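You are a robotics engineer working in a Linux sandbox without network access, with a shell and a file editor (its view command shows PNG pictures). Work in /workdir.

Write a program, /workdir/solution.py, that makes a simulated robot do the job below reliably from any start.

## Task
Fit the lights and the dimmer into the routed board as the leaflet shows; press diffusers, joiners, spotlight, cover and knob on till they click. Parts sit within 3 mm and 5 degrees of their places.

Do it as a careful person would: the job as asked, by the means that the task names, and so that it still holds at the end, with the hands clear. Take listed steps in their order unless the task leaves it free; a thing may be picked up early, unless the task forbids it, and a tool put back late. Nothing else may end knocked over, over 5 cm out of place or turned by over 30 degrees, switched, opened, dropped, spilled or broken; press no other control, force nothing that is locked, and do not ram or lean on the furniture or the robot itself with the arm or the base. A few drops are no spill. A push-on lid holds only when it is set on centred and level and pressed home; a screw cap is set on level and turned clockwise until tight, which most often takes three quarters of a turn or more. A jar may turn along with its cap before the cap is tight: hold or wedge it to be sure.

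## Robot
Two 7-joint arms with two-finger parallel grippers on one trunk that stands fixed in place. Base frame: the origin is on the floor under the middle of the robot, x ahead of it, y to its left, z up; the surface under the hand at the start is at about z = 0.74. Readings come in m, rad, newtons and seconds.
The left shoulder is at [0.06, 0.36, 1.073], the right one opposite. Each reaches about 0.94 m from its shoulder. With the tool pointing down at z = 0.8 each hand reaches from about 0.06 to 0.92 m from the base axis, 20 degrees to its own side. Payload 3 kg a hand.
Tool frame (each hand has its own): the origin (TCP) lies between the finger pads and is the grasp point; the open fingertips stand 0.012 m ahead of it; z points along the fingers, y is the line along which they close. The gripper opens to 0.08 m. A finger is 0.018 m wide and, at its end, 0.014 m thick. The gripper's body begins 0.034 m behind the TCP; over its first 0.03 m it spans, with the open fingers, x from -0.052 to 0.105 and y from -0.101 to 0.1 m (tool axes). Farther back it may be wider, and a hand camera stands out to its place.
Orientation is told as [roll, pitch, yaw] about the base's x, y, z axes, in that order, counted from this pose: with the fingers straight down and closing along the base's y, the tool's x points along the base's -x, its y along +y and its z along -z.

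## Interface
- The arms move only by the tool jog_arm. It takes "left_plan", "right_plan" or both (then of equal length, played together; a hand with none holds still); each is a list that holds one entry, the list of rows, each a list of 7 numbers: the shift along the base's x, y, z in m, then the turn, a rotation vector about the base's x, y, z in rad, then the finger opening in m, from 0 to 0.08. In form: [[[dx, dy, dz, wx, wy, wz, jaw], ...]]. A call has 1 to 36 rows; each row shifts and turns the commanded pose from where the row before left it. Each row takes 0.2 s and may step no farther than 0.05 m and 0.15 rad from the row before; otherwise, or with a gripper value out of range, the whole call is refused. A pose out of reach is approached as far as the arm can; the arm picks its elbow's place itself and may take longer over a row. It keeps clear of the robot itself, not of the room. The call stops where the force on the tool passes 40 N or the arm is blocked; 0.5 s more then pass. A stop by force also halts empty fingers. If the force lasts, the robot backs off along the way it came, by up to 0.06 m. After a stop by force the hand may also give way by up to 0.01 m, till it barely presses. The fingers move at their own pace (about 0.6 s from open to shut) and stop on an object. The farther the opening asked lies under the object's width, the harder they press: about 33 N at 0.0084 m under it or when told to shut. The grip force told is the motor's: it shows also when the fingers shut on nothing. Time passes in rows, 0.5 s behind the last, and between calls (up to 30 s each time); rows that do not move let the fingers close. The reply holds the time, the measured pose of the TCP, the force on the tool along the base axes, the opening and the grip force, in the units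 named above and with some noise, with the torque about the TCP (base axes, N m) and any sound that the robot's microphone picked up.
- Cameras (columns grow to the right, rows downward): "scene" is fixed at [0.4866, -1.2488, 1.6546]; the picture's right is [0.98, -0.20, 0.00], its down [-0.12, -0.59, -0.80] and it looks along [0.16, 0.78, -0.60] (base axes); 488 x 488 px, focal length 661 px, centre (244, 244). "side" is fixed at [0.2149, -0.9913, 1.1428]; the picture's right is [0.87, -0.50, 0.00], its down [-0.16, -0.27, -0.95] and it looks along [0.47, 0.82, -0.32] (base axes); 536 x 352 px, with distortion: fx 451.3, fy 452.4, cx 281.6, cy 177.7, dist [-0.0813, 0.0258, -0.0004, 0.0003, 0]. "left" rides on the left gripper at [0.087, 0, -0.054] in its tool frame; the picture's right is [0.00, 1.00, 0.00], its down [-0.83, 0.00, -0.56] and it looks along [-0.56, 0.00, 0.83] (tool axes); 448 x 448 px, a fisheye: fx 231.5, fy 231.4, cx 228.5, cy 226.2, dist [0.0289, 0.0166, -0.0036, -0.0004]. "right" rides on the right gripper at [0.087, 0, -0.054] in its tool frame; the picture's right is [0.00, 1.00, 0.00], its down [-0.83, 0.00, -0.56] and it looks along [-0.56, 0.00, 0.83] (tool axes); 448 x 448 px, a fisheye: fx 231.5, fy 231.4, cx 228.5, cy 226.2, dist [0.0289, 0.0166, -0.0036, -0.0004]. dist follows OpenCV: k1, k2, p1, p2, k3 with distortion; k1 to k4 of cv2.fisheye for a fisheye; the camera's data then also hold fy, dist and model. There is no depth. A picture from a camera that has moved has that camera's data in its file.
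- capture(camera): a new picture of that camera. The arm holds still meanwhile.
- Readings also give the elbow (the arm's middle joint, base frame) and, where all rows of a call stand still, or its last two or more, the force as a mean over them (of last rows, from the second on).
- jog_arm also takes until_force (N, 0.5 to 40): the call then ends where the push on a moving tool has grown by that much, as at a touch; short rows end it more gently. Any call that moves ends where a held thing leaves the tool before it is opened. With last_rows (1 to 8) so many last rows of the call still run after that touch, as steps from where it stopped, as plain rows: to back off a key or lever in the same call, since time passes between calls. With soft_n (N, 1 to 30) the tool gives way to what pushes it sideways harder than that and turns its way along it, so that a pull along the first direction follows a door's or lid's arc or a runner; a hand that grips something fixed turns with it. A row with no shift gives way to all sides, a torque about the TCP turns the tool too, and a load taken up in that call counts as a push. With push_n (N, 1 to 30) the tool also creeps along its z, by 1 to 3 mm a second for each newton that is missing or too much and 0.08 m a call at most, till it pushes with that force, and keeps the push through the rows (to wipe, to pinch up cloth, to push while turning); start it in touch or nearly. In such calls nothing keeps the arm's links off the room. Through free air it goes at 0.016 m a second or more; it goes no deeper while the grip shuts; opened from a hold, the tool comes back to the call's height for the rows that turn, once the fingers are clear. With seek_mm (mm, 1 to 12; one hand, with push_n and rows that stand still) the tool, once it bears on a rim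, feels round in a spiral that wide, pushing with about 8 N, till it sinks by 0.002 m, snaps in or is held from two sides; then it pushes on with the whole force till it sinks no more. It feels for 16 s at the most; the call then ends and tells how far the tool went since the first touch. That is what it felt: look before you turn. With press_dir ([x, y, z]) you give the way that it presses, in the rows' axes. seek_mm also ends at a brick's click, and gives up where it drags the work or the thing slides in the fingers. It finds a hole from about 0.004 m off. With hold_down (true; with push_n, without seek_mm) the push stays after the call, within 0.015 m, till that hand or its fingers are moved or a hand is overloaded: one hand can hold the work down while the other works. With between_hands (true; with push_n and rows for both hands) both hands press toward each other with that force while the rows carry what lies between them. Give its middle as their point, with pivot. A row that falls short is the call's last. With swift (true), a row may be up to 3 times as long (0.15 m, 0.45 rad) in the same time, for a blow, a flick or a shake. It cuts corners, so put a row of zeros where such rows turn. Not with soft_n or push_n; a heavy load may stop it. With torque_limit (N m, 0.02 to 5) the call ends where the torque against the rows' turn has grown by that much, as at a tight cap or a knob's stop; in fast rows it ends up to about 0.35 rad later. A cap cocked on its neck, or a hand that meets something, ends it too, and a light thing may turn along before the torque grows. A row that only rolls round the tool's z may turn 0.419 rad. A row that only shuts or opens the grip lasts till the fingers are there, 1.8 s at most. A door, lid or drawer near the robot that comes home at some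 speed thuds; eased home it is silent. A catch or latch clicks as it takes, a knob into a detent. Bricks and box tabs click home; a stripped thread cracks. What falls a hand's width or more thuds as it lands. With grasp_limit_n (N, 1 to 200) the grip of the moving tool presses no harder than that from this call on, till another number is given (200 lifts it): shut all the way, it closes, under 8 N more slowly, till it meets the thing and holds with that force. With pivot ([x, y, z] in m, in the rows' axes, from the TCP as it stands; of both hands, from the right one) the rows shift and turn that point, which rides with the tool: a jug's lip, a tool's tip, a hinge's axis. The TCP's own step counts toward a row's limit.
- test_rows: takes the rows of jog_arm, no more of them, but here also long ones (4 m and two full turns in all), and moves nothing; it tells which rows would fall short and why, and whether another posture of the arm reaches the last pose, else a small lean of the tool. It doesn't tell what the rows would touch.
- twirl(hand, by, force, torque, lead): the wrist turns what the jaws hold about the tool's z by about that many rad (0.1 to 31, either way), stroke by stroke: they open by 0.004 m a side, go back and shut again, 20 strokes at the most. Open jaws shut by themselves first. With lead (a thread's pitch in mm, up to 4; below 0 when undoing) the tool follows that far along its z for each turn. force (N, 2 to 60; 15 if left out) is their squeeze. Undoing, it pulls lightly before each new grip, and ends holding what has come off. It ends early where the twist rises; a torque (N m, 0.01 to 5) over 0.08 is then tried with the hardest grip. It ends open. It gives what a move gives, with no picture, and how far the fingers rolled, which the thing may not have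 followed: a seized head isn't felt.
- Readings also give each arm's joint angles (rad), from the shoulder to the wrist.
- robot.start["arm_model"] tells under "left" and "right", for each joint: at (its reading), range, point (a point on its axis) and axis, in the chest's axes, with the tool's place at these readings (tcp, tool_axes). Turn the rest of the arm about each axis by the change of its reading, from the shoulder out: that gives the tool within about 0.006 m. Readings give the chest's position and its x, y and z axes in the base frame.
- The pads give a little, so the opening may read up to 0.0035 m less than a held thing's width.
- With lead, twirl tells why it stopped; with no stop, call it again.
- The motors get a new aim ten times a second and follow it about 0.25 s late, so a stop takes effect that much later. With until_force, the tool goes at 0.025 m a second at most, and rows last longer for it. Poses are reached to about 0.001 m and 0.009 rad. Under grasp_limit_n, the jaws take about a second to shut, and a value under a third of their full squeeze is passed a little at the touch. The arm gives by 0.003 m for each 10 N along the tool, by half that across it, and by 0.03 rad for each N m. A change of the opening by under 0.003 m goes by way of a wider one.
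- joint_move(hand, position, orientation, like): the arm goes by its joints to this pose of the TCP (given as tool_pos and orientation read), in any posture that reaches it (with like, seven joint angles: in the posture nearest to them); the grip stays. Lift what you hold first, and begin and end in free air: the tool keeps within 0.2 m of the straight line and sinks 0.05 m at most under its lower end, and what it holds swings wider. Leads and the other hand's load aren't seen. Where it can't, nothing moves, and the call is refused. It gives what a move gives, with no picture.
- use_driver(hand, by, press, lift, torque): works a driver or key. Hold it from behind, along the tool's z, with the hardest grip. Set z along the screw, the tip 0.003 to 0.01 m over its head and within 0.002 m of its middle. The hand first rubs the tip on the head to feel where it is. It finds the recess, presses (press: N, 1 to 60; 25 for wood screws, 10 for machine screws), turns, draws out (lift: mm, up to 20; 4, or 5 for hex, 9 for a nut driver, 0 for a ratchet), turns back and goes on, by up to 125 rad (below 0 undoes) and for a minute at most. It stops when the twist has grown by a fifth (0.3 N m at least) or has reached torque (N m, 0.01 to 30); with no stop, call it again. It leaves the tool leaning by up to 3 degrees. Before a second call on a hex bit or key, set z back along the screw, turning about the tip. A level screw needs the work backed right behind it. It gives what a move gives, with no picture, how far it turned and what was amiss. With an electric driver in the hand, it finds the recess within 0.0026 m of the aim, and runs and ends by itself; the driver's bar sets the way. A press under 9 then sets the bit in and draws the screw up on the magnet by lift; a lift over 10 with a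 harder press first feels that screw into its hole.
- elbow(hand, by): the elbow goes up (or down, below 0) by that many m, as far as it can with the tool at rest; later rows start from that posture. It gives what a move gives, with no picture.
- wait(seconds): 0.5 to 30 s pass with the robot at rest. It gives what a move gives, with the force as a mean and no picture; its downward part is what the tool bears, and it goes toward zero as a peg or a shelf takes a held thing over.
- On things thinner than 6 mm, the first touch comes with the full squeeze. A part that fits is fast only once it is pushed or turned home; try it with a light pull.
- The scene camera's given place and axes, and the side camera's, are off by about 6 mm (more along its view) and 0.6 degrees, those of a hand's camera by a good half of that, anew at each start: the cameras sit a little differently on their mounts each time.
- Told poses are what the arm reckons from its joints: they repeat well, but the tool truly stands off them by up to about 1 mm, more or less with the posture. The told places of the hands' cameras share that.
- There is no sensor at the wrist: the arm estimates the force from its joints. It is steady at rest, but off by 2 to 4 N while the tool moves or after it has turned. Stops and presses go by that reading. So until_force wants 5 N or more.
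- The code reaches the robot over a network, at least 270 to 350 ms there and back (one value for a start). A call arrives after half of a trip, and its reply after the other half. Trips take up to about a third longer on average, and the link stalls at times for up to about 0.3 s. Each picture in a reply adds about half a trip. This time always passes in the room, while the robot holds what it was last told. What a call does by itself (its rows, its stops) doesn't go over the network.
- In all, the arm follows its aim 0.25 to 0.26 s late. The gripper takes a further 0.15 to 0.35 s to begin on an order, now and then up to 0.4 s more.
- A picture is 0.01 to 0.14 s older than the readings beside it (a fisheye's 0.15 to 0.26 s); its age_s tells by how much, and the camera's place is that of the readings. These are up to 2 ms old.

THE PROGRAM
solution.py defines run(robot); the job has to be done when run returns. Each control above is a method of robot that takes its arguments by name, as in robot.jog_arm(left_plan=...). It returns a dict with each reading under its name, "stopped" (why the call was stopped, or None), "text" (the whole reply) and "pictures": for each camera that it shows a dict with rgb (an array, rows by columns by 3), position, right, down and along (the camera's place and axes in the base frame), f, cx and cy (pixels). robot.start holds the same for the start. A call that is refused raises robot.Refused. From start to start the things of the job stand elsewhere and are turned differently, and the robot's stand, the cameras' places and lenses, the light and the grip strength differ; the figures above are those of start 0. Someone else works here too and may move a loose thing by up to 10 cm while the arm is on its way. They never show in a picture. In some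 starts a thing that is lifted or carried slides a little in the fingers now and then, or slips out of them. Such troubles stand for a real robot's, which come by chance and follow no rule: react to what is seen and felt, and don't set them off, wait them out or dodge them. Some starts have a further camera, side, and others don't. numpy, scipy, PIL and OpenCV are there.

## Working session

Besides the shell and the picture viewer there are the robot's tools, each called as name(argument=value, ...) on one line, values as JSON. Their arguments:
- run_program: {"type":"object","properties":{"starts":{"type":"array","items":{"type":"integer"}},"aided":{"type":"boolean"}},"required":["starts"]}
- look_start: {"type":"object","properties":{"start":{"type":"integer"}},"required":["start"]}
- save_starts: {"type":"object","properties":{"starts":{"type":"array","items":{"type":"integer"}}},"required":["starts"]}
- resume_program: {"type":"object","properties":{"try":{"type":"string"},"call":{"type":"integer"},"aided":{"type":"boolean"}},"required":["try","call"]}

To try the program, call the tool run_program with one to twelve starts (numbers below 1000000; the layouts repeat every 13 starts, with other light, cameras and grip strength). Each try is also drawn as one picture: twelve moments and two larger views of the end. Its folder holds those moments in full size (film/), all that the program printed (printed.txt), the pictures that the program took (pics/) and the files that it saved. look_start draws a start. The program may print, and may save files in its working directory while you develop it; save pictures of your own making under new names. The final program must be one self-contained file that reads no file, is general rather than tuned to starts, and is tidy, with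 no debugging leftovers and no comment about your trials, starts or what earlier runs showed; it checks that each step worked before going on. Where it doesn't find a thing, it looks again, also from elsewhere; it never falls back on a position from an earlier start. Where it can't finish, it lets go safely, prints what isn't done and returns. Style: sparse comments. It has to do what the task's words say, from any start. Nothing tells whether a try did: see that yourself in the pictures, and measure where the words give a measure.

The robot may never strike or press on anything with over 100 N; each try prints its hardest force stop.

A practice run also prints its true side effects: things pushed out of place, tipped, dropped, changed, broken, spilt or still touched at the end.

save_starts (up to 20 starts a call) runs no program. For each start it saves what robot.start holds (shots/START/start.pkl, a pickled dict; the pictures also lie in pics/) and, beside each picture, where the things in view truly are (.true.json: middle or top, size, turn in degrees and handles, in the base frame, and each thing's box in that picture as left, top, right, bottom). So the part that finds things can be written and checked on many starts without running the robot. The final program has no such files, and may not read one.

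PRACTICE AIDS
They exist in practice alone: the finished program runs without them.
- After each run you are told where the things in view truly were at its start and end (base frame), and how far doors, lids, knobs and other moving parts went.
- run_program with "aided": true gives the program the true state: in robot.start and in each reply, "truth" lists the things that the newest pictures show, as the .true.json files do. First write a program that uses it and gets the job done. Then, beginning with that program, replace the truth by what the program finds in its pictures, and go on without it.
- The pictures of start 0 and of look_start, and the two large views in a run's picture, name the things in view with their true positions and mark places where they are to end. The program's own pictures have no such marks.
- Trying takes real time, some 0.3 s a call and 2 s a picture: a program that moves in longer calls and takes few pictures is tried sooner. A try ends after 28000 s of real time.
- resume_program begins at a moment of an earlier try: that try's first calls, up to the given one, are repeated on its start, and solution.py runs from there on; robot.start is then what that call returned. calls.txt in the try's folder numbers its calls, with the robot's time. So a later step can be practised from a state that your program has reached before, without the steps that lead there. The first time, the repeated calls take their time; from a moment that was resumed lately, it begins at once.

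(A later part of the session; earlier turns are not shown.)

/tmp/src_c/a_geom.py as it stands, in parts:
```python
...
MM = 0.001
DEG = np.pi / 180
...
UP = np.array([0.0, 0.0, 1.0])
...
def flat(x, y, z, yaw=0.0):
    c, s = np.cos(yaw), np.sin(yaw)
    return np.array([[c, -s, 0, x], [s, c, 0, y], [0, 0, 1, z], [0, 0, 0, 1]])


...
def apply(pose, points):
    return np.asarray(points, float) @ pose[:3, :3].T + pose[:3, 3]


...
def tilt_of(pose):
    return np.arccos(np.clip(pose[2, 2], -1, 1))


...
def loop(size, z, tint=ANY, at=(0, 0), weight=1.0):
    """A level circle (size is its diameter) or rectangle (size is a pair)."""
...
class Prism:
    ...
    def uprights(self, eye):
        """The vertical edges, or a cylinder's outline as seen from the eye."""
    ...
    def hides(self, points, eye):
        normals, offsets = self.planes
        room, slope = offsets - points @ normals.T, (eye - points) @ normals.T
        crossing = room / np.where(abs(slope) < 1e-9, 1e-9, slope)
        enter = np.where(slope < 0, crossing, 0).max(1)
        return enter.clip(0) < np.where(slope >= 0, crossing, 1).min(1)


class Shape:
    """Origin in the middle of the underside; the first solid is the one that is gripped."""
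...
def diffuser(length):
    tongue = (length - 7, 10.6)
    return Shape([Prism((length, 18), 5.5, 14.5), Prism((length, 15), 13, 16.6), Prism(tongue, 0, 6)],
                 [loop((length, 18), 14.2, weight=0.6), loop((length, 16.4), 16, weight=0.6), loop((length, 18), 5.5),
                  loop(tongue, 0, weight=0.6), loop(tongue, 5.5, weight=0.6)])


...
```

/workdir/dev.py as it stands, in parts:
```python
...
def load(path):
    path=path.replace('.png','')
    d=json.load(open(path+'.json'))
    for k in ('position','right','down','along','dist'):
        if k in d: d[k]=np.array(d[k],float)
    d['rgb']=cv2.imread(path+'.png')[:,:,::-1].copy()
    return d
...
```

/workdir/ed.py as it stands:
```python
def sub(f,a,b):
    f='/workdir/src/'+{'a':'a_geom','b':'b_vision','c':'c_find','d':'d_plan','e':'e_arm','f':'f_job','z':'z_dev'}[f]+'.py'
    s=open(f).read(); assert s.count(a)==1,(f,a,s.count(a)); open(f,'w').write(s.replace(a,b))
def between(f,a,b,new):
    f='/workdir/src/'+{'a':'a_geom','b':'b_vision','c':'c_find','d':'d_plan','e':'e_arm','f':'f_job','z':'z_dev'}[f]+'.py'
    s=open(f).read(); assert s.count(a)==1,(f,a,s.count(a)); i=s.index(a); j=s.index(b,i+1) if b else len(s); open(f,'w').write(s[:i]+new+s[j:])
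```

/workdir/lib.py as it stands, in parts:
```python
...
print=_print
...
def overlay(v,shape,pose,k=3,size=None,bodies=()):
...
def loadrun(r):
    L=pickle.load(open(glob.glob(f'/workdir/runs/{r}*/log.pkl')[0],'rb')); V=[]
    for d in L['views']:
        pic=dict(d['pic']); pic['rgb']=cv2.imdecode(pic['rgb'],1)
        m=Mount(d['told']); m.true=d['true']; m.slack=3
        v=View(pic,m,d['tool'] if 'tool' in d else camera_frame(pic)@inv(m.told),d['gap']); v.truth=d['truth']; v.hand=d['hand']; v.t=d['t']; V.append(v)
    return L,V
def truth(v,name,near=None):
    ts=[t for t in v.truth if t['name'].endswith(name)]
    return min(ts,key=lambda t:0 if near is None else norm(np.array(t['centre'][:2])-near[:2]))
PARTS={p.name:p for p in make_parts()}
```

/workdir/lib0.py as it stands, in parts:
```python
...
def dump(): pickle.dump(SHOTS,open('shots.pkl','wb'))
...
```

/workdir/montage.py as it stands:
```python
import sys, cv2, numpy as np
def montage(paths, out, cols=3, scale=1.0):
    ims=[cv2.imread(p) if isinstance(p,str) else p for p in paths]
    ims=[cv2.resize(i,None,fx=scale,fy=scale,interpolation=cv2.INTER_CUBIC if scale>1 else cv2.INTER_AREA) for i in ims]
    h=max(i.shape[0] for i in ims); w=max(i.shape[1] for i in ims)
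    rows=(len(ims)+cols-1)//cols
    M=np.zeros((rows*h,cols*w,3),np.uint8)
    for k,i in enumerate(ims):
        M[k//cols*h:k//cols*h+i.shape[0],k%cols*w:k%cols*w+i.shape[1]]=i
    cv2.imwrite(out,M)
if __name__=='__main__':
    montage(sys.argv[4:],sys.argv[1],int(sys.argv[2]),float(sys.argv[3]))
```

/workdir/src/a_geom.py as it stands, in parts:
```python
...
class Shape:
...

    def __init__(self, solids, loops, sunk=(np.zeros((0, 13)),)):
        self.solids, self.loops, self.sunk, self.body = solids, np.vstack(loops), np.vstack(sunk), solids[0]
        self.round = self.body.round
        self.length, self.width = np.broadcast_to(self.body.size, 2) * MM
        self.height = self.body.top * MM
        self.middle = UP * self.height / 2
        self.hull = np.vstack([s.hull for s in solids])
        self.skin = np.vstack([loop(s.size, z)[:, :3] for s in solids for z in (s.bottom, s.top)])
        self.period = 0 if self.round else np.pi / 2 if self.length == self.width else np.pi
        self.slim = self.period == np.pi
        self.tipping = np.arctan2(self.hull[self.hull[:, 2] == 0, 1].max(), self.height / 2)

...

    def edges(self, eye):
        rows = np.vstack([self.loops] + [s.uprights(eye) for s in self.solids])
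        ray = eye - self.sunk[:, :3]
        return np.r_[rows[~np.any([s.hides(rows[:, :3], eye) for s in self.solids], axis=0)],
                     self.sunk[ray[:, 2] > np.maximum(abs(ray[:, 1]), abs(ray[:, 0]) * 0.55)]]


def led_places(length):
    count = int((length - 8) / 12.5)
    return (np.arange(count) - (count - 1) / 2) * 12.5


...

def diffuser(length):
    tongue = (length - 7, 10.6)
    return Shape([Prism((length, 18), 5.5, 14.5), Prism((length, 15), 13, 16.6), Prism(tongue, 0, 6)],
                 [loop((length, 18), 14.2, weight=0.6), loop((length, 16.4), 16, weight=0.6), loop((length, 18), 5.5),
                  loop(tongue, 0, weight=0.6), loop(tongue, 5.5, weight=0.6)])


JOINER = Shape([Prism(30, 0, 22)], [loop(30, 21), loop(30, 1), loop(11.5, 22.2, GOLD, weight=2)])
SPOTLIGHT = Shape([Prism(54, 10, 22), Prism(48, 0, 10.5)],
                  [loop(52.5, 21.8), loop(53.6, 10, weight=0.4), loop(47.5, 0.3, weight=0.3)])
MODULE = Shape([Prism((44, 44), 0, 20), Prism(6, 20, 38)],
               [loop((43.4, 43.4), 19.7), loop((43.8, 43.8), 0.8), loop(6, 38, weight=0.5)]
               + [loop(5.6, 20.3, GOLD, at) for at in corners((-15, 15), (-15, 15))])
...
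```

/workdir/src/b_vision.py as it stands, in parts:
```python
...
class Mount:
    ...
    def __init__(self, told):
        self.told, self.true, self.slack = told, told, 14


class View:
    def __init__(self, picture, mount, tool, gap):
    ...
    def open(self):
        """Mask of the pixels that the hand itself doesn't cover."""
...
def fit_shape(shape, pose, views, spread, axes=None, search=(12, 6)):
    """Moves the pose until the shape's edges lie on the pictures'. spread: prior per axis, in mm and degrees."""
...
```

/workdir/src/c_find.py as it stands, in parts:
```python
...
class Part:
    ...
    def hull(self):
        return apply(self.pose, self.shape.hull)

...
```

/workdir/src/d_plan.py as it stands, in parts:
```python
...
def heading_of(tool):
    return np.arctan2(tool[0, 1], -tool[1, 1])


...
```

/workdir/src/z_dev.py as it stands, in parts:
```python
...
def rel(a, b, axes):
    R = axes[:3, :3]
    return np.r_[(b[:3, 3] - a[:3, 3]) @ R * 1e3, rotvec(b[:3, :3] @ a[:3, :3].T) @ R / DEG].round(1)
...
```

View /workdir/v/a.png

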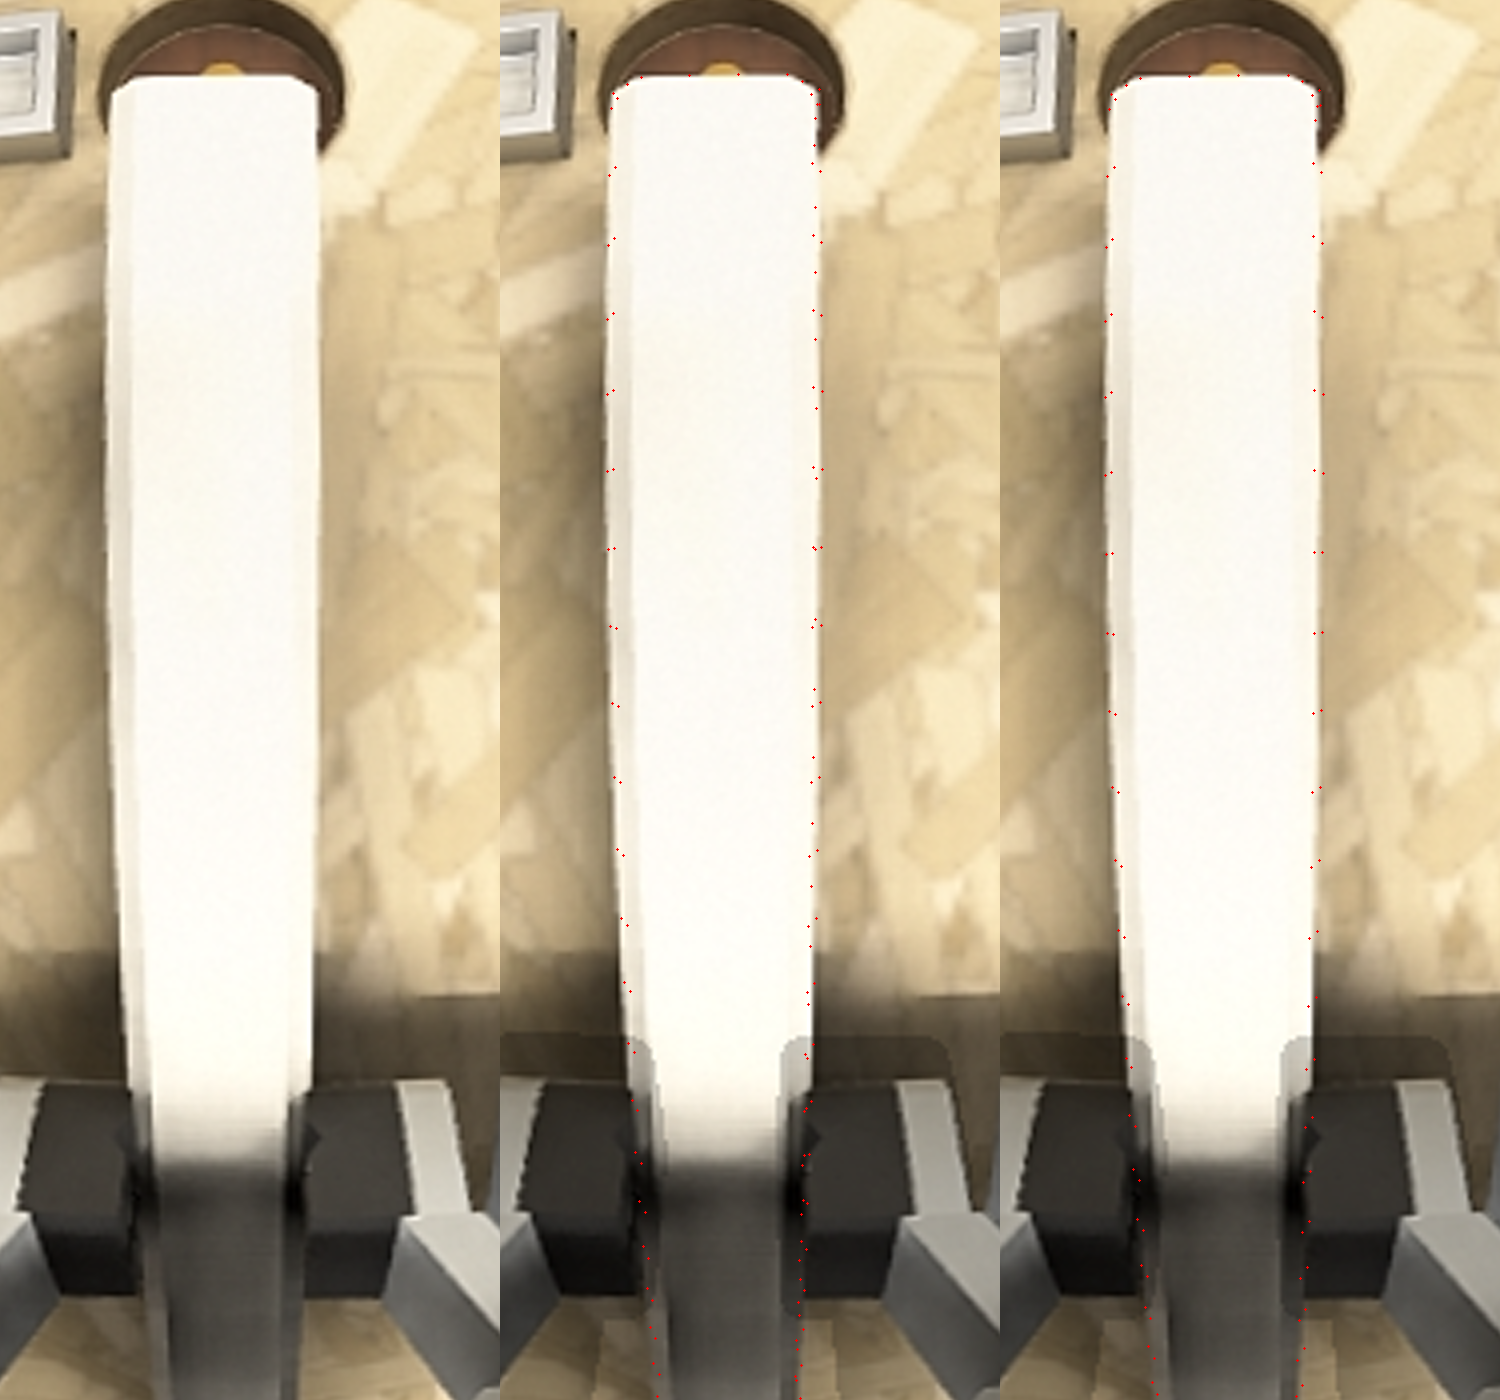

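View /workdir/v/b.png

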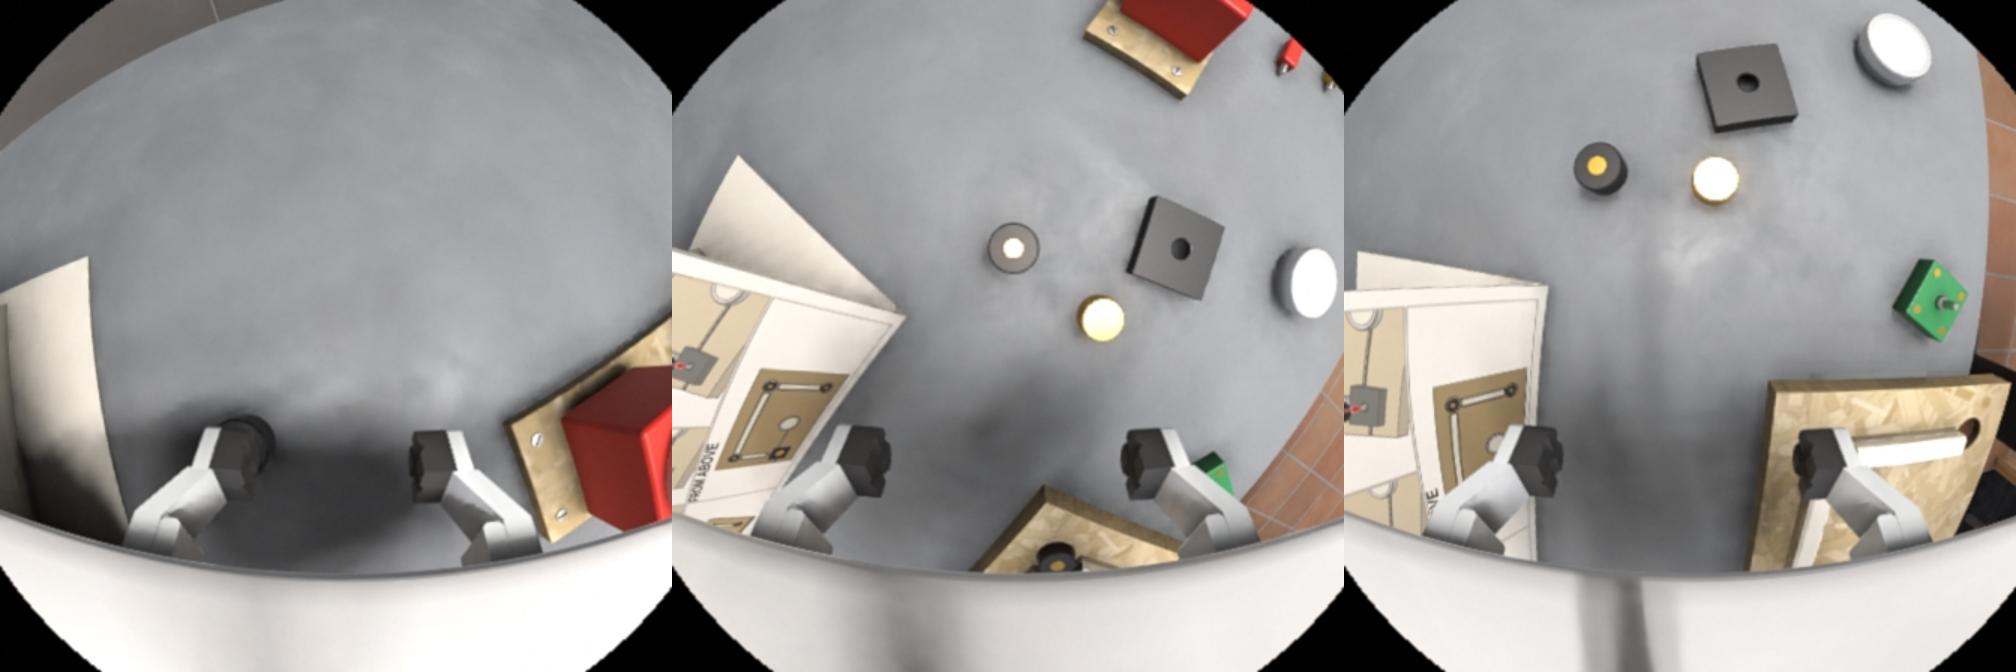

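```bash
cd /workdir && ls runs && cat > t15.py <<'EOF'
from lib import *
import sys,os
def records():
    f='/tmp/hand.pkl'; R=pickle.load(open(f,'rb')) if os.path.exists(f) else {}
    for d in sorted(glob.glob('/workdir/runs/0*/log.pkl')):
        r=d.split('/')[-2]
        if r in R or int(r[:3])<14: continue
        L,V=loadrun(r); R[r]=[(i,n,h,V[i]) for i,n,h in L['hand'] if V[i].truth and any(t['name'].endswith(n) for t in V[i].truth) and V[i].gap<.06]
    pickle.dump(R,open(f,'wb')); return [(r,*x) for r in R for x in R[r]]
def evaluate(key,mk=None,verbose=False,fn=None):
    E=[]
    for r,i,n,h,v in RECS:
        if key not in n: continue
        sh=PARTS[n].shape if mk is None else mk(PARTS[n].shape.length/MM)
        pose=v.tool@h; axes=flat(0,0,0,heading_of(v.tool))
        if tilt_of(pose)>15*DEG: continue
        same=fit_shape(sh,pose,[v],(0.6,0.15,0.4,0.1,0.5,0.15),axes,(3,)); slid=fit_shape(sh,pose,[v],(4,0.3,4,0.1,6,0.2),axes,(20,8,4))
        t=truth(v,n,pose[:3,3]); H=sh.hull[:,2].max()
        err=lambda p:np.r_[(apply(p,UP*H/2)-t['centre'])@axes[:3,:3]*1e3,tilt_of(p)/DEG-t['tilt']]
        use=slid.support>same.support+.05
        E.append(np.r_[err(pose),err(slid.pose),err((slid if use else same).pose),same.support,slid.support])
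        if verbose: print(r,i,n[:6],'tilt',t['tilt'],E[-1][:4].round(1),E[-1][4:8].round(1),'%.2f %.2f'%(same.support,slid.support),'SLID'*int(use))
    E=np.array(E); print(key,len(E),'slid mean',E[:,4:8].mean(0),'sd',E[:,4:8].std(0),'| used mean',E[:,8:12].mean(0),'sd',E[:,8:12].std(0),'max',abs(E[:,8:12]).max(0),'sup',E[:,12:].mean(0))
RECS=records()
if __name__=='__main__':
    evaluate('diffuser',verbose=True)
    for k in ('bar','joiner','spot','module','cover','knob'): evaluate(k)
EOF
python t15.py
```

```text
002_start0
003_start0
004_start7
005_start7
006_start0
007_start7
008_start13
008_start14
008_start15
008_start16
008_start17
008_start18
008_start19
009_start20
009_start21
009_start22
009_start23
009_start24
009_start25
010_start34
011_start34
012_start11
013_start11
014_start26
014_start28
014_start29
014_start30
015_start26
016_start31
017_start32
018_start40
018_start43
018_start45
019_start40
019_start43
019_start45
014_start26 14 short  tilt 0 [-0.1  0.   0.1  0.1] [0.1 0.1 1.  0.5] 0.67 0.71 
014_start26 32 long d tilt 0 [-0.7 -0.3  0.2  0.3] [-1.1 -0.3  1.2  0.5] 0.63 0.65 
014_start26 36 medium tilt 0 [-0.1 -0.5  1.   0.4] [-0.1 -0.5  2.2  1.2] 0.71 0.74 
014_start26 40 short  tilt 1 [-0.7 -0.5  0.3 -1. ] [-0.5 -0.5  1.  -0.2] 0.66 0.67 
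014_start28 28 long d tilt 0 [-0.6 -0.3  0.5  0. ] [-0.5 -0.3  1.9  0.5] 0.60 0.61 
014_start28 32 medium tilt 1 [-0.1 -0.4  0.6 -0.7] [-0.3 -0.4  1.3 -0.7] 0.64 0.67 
014_start28 36 short  tilt 0 [-0.6  0.1 -0.6  0.4] [-0.3  0.1  0.6  1.3] 0.58 0.60 
014_start29 18 long d tilt 0 [-0.3 -0.4  2.4  0.1] [-0.9 -0.4  1.6  0.4] 0.62 0.64 
014_start29 36 long d tilt 0 [-1.  -0.  -0.   0.2] [-1.1 -0.1  1.5  0.4] 0.55 0.57 
014_start29 40 medium tilt 0 [-0.2 -0.4  2.7  0.3] [-0.1 -0.3  2.1  0.4] 0.63 0.64 
014_start29 44 short  tilt 0 [-0.7 -0.5 -0.1  0.4] [-0.6 -0.4  0.6  0.5] 0.68 0.67 
014_start30 33 long d tilt 0 [-1.2 -0.2  0.2  0.1] [-2.  -0.3  1.8  0.5] 0.58 0.61 
014_start30 34 long d tilt 2 [-1.1  0.   0.3 -1.3] [-3.   0.   2.  -1.5] 0.53 0.60 SLID
014_start30 35 long d tilt 2 [-1.8 -0.4  0.8 -1.6] [-2.3 -0.4  2.4 -0.7] 0.58 0.60 
014_start30 41 medium tilt 0 [-0.7  0.6  0.1  0.3] [-0.8  0.6  1.   0.9] 0.59 0.60 
014_start30 48 short  tilt 46 [  0.5  -1.5  -1.1 -45.8] [  0.5  -1.4   2.8 -45.1] 0.50 0.57 SLID
014_start30 52 short  tilt 39 [ -1.5   0.1  -1.5 -38.8] [ -2.8   0.   -2.3 -38.7] 0.36 0.33 
018_start40 41 long d tilt 0 [ 0.3 -0.7 -0.   0.1] [ 0.  -0.7  0.8  0.2] 0.56 0.57 
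018_start40 44 medium tilt 0 [ 0.  -0.6  0.6  0.3] [-0.8 -0.6  4.7  6.2] 0.62 0.69 SLID
018_start40 46 medium tilt 3 [-1.  -0.5  4.1  0. ] [-0.9 -0.5  4.7  0.7] 0.63 0.64 
018_start45 20 short  tilt 0 [-0.7  0.2 -0.2  0.2] [-1.3  0.2  3.   6.7] 0.54 0.63 SLID
019_start40 32 long d tilt 0 [ 0.  -0.8  0.1  0.4] [-0.1 -0.8  1.3  0.1] 0.56 0.57 
019_start40 35 medium tilt 1 [-0.4  0.1  2.4 -1. ] [-1.1  0.1  5.3  5.8] 0.56 0.69 SLID
019_start40 37 medium tilt 6 [-2.  -0.6  4.8 -5.7] [-1.9 -0.5  4.8 -5.8] 0.70 0.70 
019_start40 47 medium tilt 1 [ 0.  -0.7  0.1 -0.7] [ 0.3 -0.7  0.8 -0.8] 0.66 0.67 
019_start40 50 short  tilt 0 [-0.6 -0.8  0.7  0.1] [-0.5 -0.8  1.2  0.6] 0.62 0.61 
019_start43 40 long d tilt 0 [-1.  -0.6  0.4  0.8] [-1.9 -0.6  2.7  0.6] 0.57 0.62 
019_start43 42 long d tilt 1 [-2.2 -0.7  3.4 -0.9] [-1.9 -0.7  3.4 -0.7] 0.60 0.60 
019_start43 60 long d tilt 0 [-1.3 -0.5 -0.1  0.6] [-2.6 -0.7  2.8  0.3] 0.58 0.71 SLID
019_start43 62 long d tilt 1 [-3.  -0.3  3.  -0.7] [-3.  -0.3  3.1 -0.6] 0.66 0.66 
019_start43 72 long d tilt 0 [ 0.2 -0.2  0.2  0.1] [-0.6 -0.2  1.1  0.6] 0.61 0.61 
019_start43 75 medium tilt 0 [-0.4  0.2  0.4  0.1] [-0.2  0.2  2.7  0.4] 0.58 0.61 
019_start43 92 short  tilt 0 [-0.3 -0.3  0.4  0.3] [-0.  -0.3  0.8  0.8] 0.67 0.69 
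019_start45 20 short  tilt 0 [ 0.3 -0.5  0.   0.3] [ 0.5 -0.7  0.7  1. ] 0.58 0.60 
019_start45 47 long d tilt 0 [ 0.3 -1.   0.2  0.6] [-0.4 -1.2  2.2  0.5] 0.58 0.61 
019_start45 50 medium tilt 0 [-0.1 -0.1  0.7  0.2] [-0.1 -0.1  1.5  0.3] 0.62 0.60 
019_start45 53 short  tilt 0 [ 0.2 -0.3  0.3  0.4] [ 0.5 -0.4  0.8  0.3] 0.63 0.65 
diffuser 37 slid mean [-0.85 -0.37  1.91 -1.69] sd [0.99 0.38 1.44 9.86] | used mean [-0.77 -0.36  1.28 -1.92] sd [0.92 0.38 1.62 9.81] max [ 3.03  1.37  5.3  45.09] sup [0.6  0.63]
bar 29 slid mean [-0.4  -0.33 -1.52  0.69] sd [1.7  0.69 3.61 0.61] | used mean [-0.2  -0.34 -1.11  0.23] sd [1.61 0.7  3.42 0.45] max [ 7.68  2.62 18.89  1.65] sup [0.63 0.66]
joiner 30 slid mean [-0.52 -0.18 -1.7  -0.28] sd [0.88 0.47 5.11 3.17] | used mean [-0.54 -0.18 -1.8  -0.52] sd [0.84 0.46 5.18 3.34] max [ 2.27  1.11 17.48 10.88] sup [0.65 0.67]
spot 9 slid mean [-0.67 -0.04  0.71  0.78] sd [0.62 0.27 0.27 0.28] | used mean [-1.03 -0.03  0.25  0.27] sd [0.66 0.28 0.19 0.29] max [2.45 0.52 0.49 0.67] sup [0.8  0.82]
module 13 slid mean [-0.44 -0.06  0.41  0.51] sd [0.47 0.49 0.53 0.52] | used mean [-0.51 -0.05  0.28  0.29] sd [0.43 0.49 0.37 0.34] max [1.26 1.04 0.8  0.85] sup [0.7  0.71]
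cover 12 slid mean [ 1.02 -0.39 -2.53 -7.62] sd [1.06 0.26 2.94 8.46] | used mean [ 0.92 -0.38 -2.63 -7.75] sd [0.99 0.27 2.91 8.34] max [ 2.74  0.78  6.54 17.42] sup [0.53 0.59]
knob 11 slid mean [-0.25  0.02  0.32  1.27] sd [0.93 0.33 1.41 3.26] | used mean [-0.15  0.06  0.53 -0.24] sd [0.4  0.33 0.48 1.  ] max [0.78 0.62 1.35 1.89] sup [0.82 0.87]
```

```bash
cd /workdir && python - <<'EOF'
from t15 import *
for k in ('cover','bar','joiner','knob'): evaluate(k,verbose=True)
EOF
```

```text
014_start26 64 dimmer tilt 0 [ 0.1 -0.5  0.2  0.2] [ 0.2 -0.6  0.5  0.7] 0.69 0.70 
014_start28 64 dimmer tilt 0 [-0.7 -0.2  0.   0.4] [-0.7 -0.3  0.5  2. ] 0.68 0.71 
014_start29 73 dimmer tilt 0 [ 0.1 -0.2  0.1  0.2] [ 0.1 -0.2  0.3  0.4] 0.64 0.64 
014_start30 87 dimmer tilt 14 [  0.6  -0.5  -3.3 -13.6] [  1.6  -0.4  -3.9 -11.3] 0.35 0.47 SLID
014_start30 88 dimmer tilt 25 [  2.4  -0.6  -5.3 -24.7] [  2.8  -0.6  -5.1 -17.1] 0.26 0.48 SLID
014_start30 89 dimmer tilt 18 [  1.3  -0.6  -5.4 -17.5] [  0.6  -0.5  -6.  -17.5] 0.49 0.51 
014_start30 90 dimmer tilt 24 [  0.7  -0.3  -7.7 -23.5] [  1.   -0.3  -7.2 -17.6] 0.21 0.43 SLID
014_start30 91 dimmer tilt 17 [  2.   -0.7  -6.  -16.8] [  1.7  -0.6  -6.2 -16.9] 0.51 0.52 
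014_start30 92 dimmer tilt 17 [  1.1  -0.5  -6.6 -16.5] [  2.6  -0.6  -5.4 -16.2] 0.43 0.46 
019_start40 91 dimmer tilt 0 [0.5 0.3 0.9 0.5] [0.4 0.2 0.8 0.4] 0.58 0.59 
019_start43 111 dimmer tilt 0 [ 0.5 -0.1 -0.1  0.5] [ 0.4 -0.1 -0.1  0.6] 0.75 0.75 
019_start45 87 dimmer tilt 0 [ 0.5 -0.8  0.   0.5] [ 0.4 -0.8  0.2  0.1] 0.73 0.73 
cover 12 slid mean [ 0.93 -0.39 -2.65 -7.7 ] sd [1.01 0.26 3.09 8.55] | used mean [ 0.82 -0.38 -2.77 -7.84] sd [0.92 0.27 3.08 8.43] max [ 2.77  0.78  7.23 17.57] sup [0.53 0.58]
014_start26 20 long l tilt 0 [-0.7 -0.7 -0.4  0.1] [-0.6 -0.7 -0.6  0.2] 0.66 0.66 
014_start26 24 medium tilt 0 [-0.6  0.5 -0.6  0.2] [-1.2  0.5 -1.6  0.5] 0.71 0.72 
014_start26 28 short  tilt 0 [-0.1 -0.3 -0.1  0.1] [-0.3 -0.3 -0.7  0.3] 0.75 0.76 
014_start28 16 long l tilt 0 [-0.3 -0.5 -0.5  0.5] [-0.2 -0.5 -0.7  0.6] 0.73 0.73 
014_start28 20 medium tilt 0 [ 0.  -0.1 -0.5  0.1] [ 0.1 -0.1 -1.1  1.3] 0.75 0.79 
014_start28 24 short  tilt 0 [-1.1 -0.7  0.1  0.3] [-0.9 -0.7  0.5  0.7] 0.59 0.59 
014_start29 24 long l tilt 0 [-0.3 -0.1 -0.5  0.2] [-0.4 -0.  -0.2  0.5] 0.62 0.64 
014_start29 28 medium tilt 0 [-0.1 -0.2  1.2  0.1] [-0.2 -0.3 -1.9  0.9] 0.61 0.73 SLID
014_start29 32 short  tilt 0 [-0.9  0.2 -0.   0.2] [-1.5  0.1 -0.8  1.1] 0.67 0.69 
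014_start30 16 long l tilt 1 [ 0.4 -2.8  0.7 -0.4] [  7.4  -2.1 -18.6  -0.4] 0.30 0.40 SLID
014_start30 17 long l tilt 1 [  7.6  -1.9 -18.8  -0.4] [  7.7  -1.8 -20.6   0.3] 0.40 0.41 
014_start30 21 medium tilt 0 [-1.5  0.6  0.1  0.1] [-2.2  0.6 -1.2  1.6] 0.58 0.61 
014_start30 25 short  tilt 0 [-1.   0.2 -0.6  0.2] [-1.7  0.2 -1.7  0.7] 0.69 0.77 SLID
014_start30 29 short  tilt 0 [-0.3  0.2 -0.4  0.1] [-1.   0.2 -1.2  1.1] 0.64 0.65 
018_start40 28 long l tilt 0 [0.1 0.  0.5 0.6] [0.1 0.  0.8 1. ] 0.65 0.65 
018_start40 32 medium tilt 0 [ 0.3 -0.3  1.9  0.2] [-0.2 -0.3 -1.8  2. ] 0.47 0.66 SLID
018_start40 33 medium tilt 2 [-0.7  0.4 -1.6 -1.7] [-0.7  0.4 -1.7 -1.7] 0.66 0.66 
018_start40 37 short  tilt 0 [-0.6 -0.6  0.   0.3] [-1.5 -0.6 -0.6  1.1] 0.69 0.71 
018_start43 17 long l tilt 0 [ 0.  -1.1 -0.3  0.1] [-0.1 -1.1 -0.4  0.2] 0.71 0.71 
019_start40 20 long l tilt 0 [ 0.7 -0.  -0.4  0. ] [ 0.7 -0.  -0.6  0.2] 0.67 0.68 
019_start40 24 medium tilt 0 [ 0.  -0.2 -0.1  0.3] [-0.2 -0.3 -1.5  0.8] 0.64 0.67 
019_start40 28 short  tilt 0 [-0.4 -0.8  1.3  0.3] [-0.7 -0.8 -1.1  0.8] 0.58 0.70 SLID
019_start43 24 long l tilt 0 [-0.6 -0.5 -0.3  0.1] [-0.6 -0.6 -0.   0.1] 0.70 0.70 
019_start43 28 medium tilt 0 [-1.5  0.9 -0.1  0.4] [-2.   0.9 -0.9  1.1] 0.59 0.60 
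019_start43 32 short  tilt 0 [-1.3 -0.9  0.2  0.2] [-2.2 -1.  -0.3  1.2] 0.74 0.77 
019_start43 36 short  tilt 0 [ 0.1 -0.1 -0.4  0. ] [-0.9  0.  -1.7  1.5] 0.61 0.65 
019_start45 30 long l tilt 0 [ 0.  -0.  -1.   0.2] [ 0.  -0.1 -0.5  0.6] 0.64 0.65 
019_start45 39 medium tilt 0 [ 0.4 -0.7 -0.1  0.3] [-0.1 -0.8 -0.7  0.9] 0.67 0.68 
019_start45 43 short  tilt 0 [-0.1 -0.  -0.6  0.2] [-0.7 -0.  -1.3  1.5] 0.62 0.64 
bar 29 slid mean [-0.14 -0.32 -2.16  0.72] sd [2.21 0.65 4.79 0.68] | used mean [ 0.05 -0.32 -1.78  0.29] sd [2.13 0.65 4.65 0.57] max [ 7.68  2.14 18.89  2.03] sup [0.63 0.67]
014_start26 44 joiner tilt 0 [-0.5 -0.6  0.2  0.1] [-0.5 -0.7  0.2  0.1] 0.76 0.76 
014_start26 48 joiner tilt 0 [-1.  -0.8 -0.1  0.4] [-0.9 -0.8  0.1  1.3] 0.70 0.72 
014_start26 52 joiner tilt 0 [-0.4 -0.8 -0.1  0.1] [-0.3 -0.9  0.1  0.6] 0.71 0.72 
014_start28 40 joiner tilt 0 [-1.4 -0.3  0.1  0.4] [-1.6 -0.3 -0.1  0.5] 0.75 0.74 
014_start28 44 joiner tilt 0 [ 0.3 -1.1  0.2  0.2] [ 0.2 -1.1 -0.1  0.5] 0.68 0.69 
014_start28 48 joiner tilt 0 [-1.4 -0.4 -0.7  0. ] [-1.2 -0.4 -0.6  0.1] 0.75 0.75 
014_start28 52 joiner tilt 0 [-1.4 -0.   0.4  0.4] [1.3 0.  1.7 0.7] 0.63 0.62 
014_start29 14 joiner tilt 0 [ 0.2  0.2 -0.1  0.2] [ 0.2  0.2 -0.2  0.2] 0.77 0.77 
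014_start29 48 joiner tilt 0 [-0.7 -0.3 -0.5  0.3] [-0.6 -0.4 -0.4  0.1] 0.73 0.73 
014_start29 54 joiner tilt 1 [-0.4  0.3 -0.3 -0.5] [-0.1  0.3  0.1 -0.5] 0.77 0.78 
014_start29 58 joiner tilt 1 [-0.7  0.  -0.1 -0.8] [-0.7 -0.1  0.1 -0.3] 0.69 0.72 
014_start30 56 joiner tilt 0 [-0.1  0.2  0.   0.4] [-0.3  0.2 -0.1  0.4] 0.76 0.76 
014_start30 60 joiner tilt 12 [ -0.4  -0.6  -1.6 -11.6] [-1.7 -0.5 -1.1 -3. ] 0.39 0.65 SLID
014_start30 61 joiner tilt 4 [-1.7 -0.1 -0.9 -3.5] [-1.1 -0.1  0.  -0.8] 0.65 0.73 SLID
014_start30 62 joiner tilt 1 [-1.7  0.2 -0.8 -0.9] [-1.5  0.2 -0.5 -0.3] 0.75 0.76 
014_start30 63 joiner tilt 1 [-1.6 -0.6 -0.6 -0.7] [-1.4 -0.7 -0.3 -0.3] 0.77 0.77 
014_start30 64 joiner tilt 1 [-0.4 -0.5 -0.5 -0.8] [-0.2 -0.6 -0.2 -0.6] 0.78 0.78 
014_start30 68 joiner tilt 1 [-1.2 -0.1  0.5 -0.7] [-1.2 -0.2  0.6 -0.9] 0.76 0.76 
014_start30 69 joiner tilt 1 [ -1.2   0.2 -12.9  -0.8] [ -2.2   0.1 -17.2   9.4] 0.14 0.26 SLID
014_start30 70 joiner tilt 11 [  1.3   0.3 -17.1 -10.9] [ -0.4   0.3 -17.6  -6.7] 0.26 0.25 
014_start30 71 joiner tilt 11 [  1.5  -0.2 -17.5 -10.7] [  1.3  -0.2 -16.5  -9.5] 0.29 0.32 
019_start40 61 joiner tilt 0 [-0.2 -0.7  0.4  0.3] [ 0.  -0.7  0.5  0.3] 0.60 0.60 
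019_start40 64 joiner tilt 0 [0.  0.5 0.8 0.2] [-0.1  0.5  0.5  0.3] 0.71 0.72 
019_start40 67 joiner tilt 0 [-0.4 -0.4 -0.1  0.2] [-0.8 -0.4 -0.2  1.2] 0.56 0.57 
019_start43 95 joiner tilt 0 [-0.1  0.7 -0.3  0.2] [-0.2  0.7 -0.3  0.1] 0.77 0.77 
019_start43 98 joiner tilt 0 [-1.2  0.2  0.1  0.2] [-1.5  0.3 -0.1  0.7] 0.75 0.77 
019_start43 101 joiner tilt 0 [-0.5  0.7  0.   0.5] [-0.9  0.6 -0.4  0.7] 0.66 0.66 
019_start45 56 joiner tilt 0 [-1.  -0.6 -0.1  0.3] [-0.6 -0.7  0.2  0.1] 0.66 0.67 
019_start45 59 joiner tilt 0 [-0.1  0.3  0.6  0.6] [0.4 0.3 1.  1.1] 0.68 0.70 
019_start45 77 joiner tilt 0 [-0.2 -0.5 -0.4  0.2] [-0.1 -0.5 -0.3  0.6] 0.62 0.62 
joiner 30 slid mean [-0.56 -0.18 -1.7  -0.14] sd [0.8  0.47 5.16 2.84] | used mean [-0.53 -0.18 -1.79 -0.49] sd [0.83 0.46 5.17 3.32] max [ 2.23  1.11 17.47 10.87] sup [0.65 0.67]
014_start26 68 dimmer tilt 0 [-0.4 -0.  -0.3  0.3] [-0.  -0.1  0.3  1.1] 0.85 0.89 
014_start28 68 dimmer tilt 0 [-0.6  0.3  0.2  0.3] [-3.   0.1 -3.9 10.5] 0.74 0.73 
014_start29 77 dimmer tilt 0 [ 0.  -0.2  0.6  0. ] [ 0.8 -0.2  1.4  0.8] 0.78 0.85 SLID
014_start30 96 dimmer tilt 0 [-0.   0.5  0.   0.1] [0.3 0.5 0.6 1. ] 0.86 0.91 
014_start30 97 dimmer tilt 6 [-0.   0.7 -0.5 -5.6] [ 0.   0.6  0.5 -1.4] 0.68 0.91 SLID
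014_start30 98 dimmer tilt 2 [-0.2 -0.2  0.5 -1.9] [-0.2 -0.3  0.6 -2. ] 0.83 0.84 
014_start30 99 dimmer tilt 2 [-0.3 -0.3  1.1 -1.4] [-0.3 -0.3  1.1 -0.2] 0.78 0.83 
014_start30 100 dimmer tilt 1 [ 0.5  0.4  0.6 -0.8] [ 0.3  0.4  0.3 -0.8] 0.83 0.84 
019_start40 94 dimmer tilt 0 [-1.3 -0.2  0.4  0.3] [-0.3 -0.3  1.2  1.2] 0.86 0.94 SLID
019_start43 114 dimmer tilt 0 [-0.4  0.3 -0.   0.5] [-0.2  0.2  0.4  1.2] 0.95 0.98 
019_start45 90 dimmer tilt 1 [-0.7 -0.2  0.6 -0.7] [-0.4 -0.3  0.9 -0.3] 0.89 0.91 
knob 11 slid mean [-0.28  0.02  0.3   1.02] sd [0.92 0.33 1.38 3.2 ] | used mean [-0.14  0.06  0.54 -0.24] sd [0.4  0.33 0.48 1.  ] max [0.79 0.62 1.37 1.89] sup [0.82 0.88]
```

```bash
cd /workdir && python - <<'EOF'
from t15 import *
import t15
t15.RECS[:]=[x for x in RECS if not (x[0]=='014_start30' and x[1]>45) and not (x[0],x[1]) in [('018_start40',46),('019_start40',37),('019_start43',42),('019_start43',62)]]
class S2(Shape):
    def edges(self,eye):
        r=self.rounded
        behind=np.any([s.hides(r[:,:3],2*r[:,:3]-eye) for s in self.solids],axis=0)
        front=np.any([s.hides(r[:,:3],eye) for s in self.solids],axis=0)
        return np.r_[super().edges(eye),r[~behind&~front]]
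def sides(rows,ax): return rows[abs(rows[:,6+ax])>.5]
def mk(z1=14.2,w2=16.4,z2=16,ze=16.4,we=14,wt=1,inner=0):
    def f(length):
        tongue=(length-7,10.6)
        s=S2([Prism((length,18),5.5,14.5),Prism((length,15),13,16.6),Prism(tongue,0,6)],
          [sides(loop((length,18),z1,weight=wt),1),sides(loop((length,we),ze),0),loop((length,18),5.5),loop(tongue,0,weight=.6),loop(tongue,5.5,weight=.6)]+([sides(loop((length,13.4),16.6,weight=inner),1)] if inner else []))
        s.rounded=sides(loop((length,w2),z2,weight=wt),1); return s
    return f
evaluate('diffuser')
for kw in ({},dict(z1=13.5),dict(z1=15),dict(ze=16),dict(ze=17),dict(inner=.3),dict(z1=14.6,ze=16)):
    print(kw); evaluate('diffuser',mk(**kw))
EOF
```

```text
diffuser 31 slid mean [-0.71 -0.34  1.85  0.89] sd [0.9  0.36 1.18 1.84] | used mean [-0.66 -0.33  1.21  0.65] sd [0.86 0.35 1.51 1.91] max [3.03 1.01 5.3  6.75] sup [0.6  0.64]
{}
diffuser 31 slid mean [-0.58 -0.33  0.64  0.54] sd [0.65 0.36 1.13 1.43] | used mean [-0.53 -0.32  0.42  0.24] sd [0.69 0.35 0.75 1.11] max [2.28 0.98 3.62 5.52] sup [0.79 0.81]
{'z1': 13.5}
diffuser 31 slid mean [-0.51 -0.33  1.19  0.71] sd [1.08 0.35 1.11 1.62] | used mean [-0.59 -0.32  0.81  0.26] sd [0.78 0.35 1.05 1.09] max [2.62 0.96 4.29 5.58] sup [0.79 0.81]
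{'z1': 15}
diffuser 31 slid mean [-0.36 -0.33  0.15  0.79] sd [0.9  0.36 1.17 1.67] | used mean [-0.41 -0.32  0.19  0.3 ] sd [0.55 0.35 0.66 1.05] max [1.46 0.98 2.92 5.51] sup [0.77 0.8 ]
{'ze': 16}
diffuser 31 slid mean [-0.5  -0.33  0.77  0.56] sd [0.6  0.36 1.11 1.45] | used mean [-0.47 -0.32  0.5   0.23] sd [0.66 0.35 0.8  1.09] max [2.14 0.98 3.54 5.38] sup [0.79 0.81]
{'ze': 17}
diffuser 31 slid mean [-0.54 -0.32  0.56  0.72] sd [1.01 0.35 1.24 1.71] | used mean [-0.57 -0.32  0.35  0.25] sd [0.73 0.35 0.78 1.09] max [2.49 0.98 3.63 5.6 ] sup [0.77 0.8 ]
{'inner': 0.3}
diffuser 31 slid mean [-0.58 -0.33  0.43  0.54] sd [0.63 0.35 1.   1.34] | used mean [-0.5  -0.32  0.32  0.25] sd [0.65 0.35 0.7  1.1 ] max [2.28 0.98 3.49 5.45] sup [0.74 0.75]
{'z1': 14.6, 'ze': 16}
diffuser 31 slid mean [-0.33 -0.33  0.53  0.74] sd [0.89 0.36 1.1  1.62] | used mean [-0.4  -0.32  0.32  0.3 ] sd [0.54 0.35 0.67 1.04] max [1.38 0.98 3.23 5.43] sup [0.78 0.8 ]
```

```bash
cd /workdir && python - <<'EOF'
from ed import *
between('a','''    def __init__(self, solids, loops, sunk''','''        self.round = self.body''','''    def __init__(self, solids, loops, sunk=(), rounded=()):
        """sunk: edges deep in a groove. rounded: edges that only show as part of the outline."""
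        self.loops, self.sunk, self.rounded = (np.vstack([np.zeros((0, 13)), *rows]) for rows in (loops, sunk, rounded))
        self.solids, self.body = solids, solids[0]
''')
between('a','''    def edges(self, eye):''','''def led_places''','''    def in_sight(self, rows, eye):
        return rows[~np.any([solid.hides(rows[:, :3], eye) for solid in self.solids], axis=0)]

    def edges(self, eye):
        outline = self.in_sight(self.rounded, 2 * self.rounded[:, :3] - eye)
        ray = eye - self.sunk[:, :3]
        return np.r_[self.in_sight(np.vstack([self.loops, outline] + [s.uprights(eye) for s in self.solids]), eye),
                     self.sunk[ray[:, 2] > np.maximum(abs(ray[:, 1]), abs(ray[:, 0]) * 0.55)]]


''')
between('a','''def diffuser(length):''','''JOINER =''','''def diffuser(length):
    def facing(axis, rows):
        return rows[rows[:, 6 + axis] != 0]

    tongue = (length - 7, 10.6)
    return Shape([Prism((length, 18), 5.5, 14.5), Prism((length, 15), 13, 16.6), Prism(tongue, 0, 6)],
                 [facing(1, loop((length, 18), 14.7)), facing(0, loop((length, 14), 16.3)), loop((length, 18), 5.5),
                  loop(tongue, 0, weight=0.6), loop(tongue, 5.5, weight=0.6)],
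                 rounded=[facing(1, loop((length, 16.4), 16))])


''')
EOF
python - <<'EOF'
from t15 import *
ims=[]
for r,i,n,h,v in RECS:
  if (r,i) in [('019_start40',35),('018_start45',20)]:
    sh=PARTS[n].shape; pose=v.tool@h
    axes=flat(0,0,0,heading_of(v.tool))
    same=fit_shape(sh,pose,[v],(0.6,0.15,0.4,0.1,0.5,0.15),axes,(3,)); slid=fit_shape(sh,pose,[v],(4,0.3,4,0.1,6,0.2),axes,(20,8,4))
    print(r,i,same.support,slid.support,rel(pose,slid.pose,axes),truth(v,n))
    raw=cv2.resize(v.rgb[:,:,::-1].astype(np.uint8),None,fx=4,fy=4,interpolation=cv2.INTER_CUBIC)
    for im in (overlay(v,sh,same.pose,4),overlay(v,sh,slid.pose,4)): ims.append(im[500:1500,660:1160])
montage(ims,'v/a.png',4,1)
EOF
```

```text
018_start45 20 0.6695659691554756 0.5799279450532324 [-0.3 -0.1 -1.   0.   0.9  0.1] {'name': 'short diffuser', 'centre': [0.843, 0.114, 0.76], 'size': [0.066, 0.018, 0.016], 'yaw': -1.0, 'tilt': 0, 'foot_top_z': [0.751, 0.768]}
019_start40 35 0.6794537615544487 0.8439138996360777 [-1.8 -0.   0.8  0.   6.4  0. ] {'name': 'medium diffuser', 'centre': [0.651, -0.165, 0.788], 'size': [0.102, 0.018, 0.016], 'yaw': -179.0, 'tilt': 1, 'foot_top_z': [0.779, 0.797]}
```

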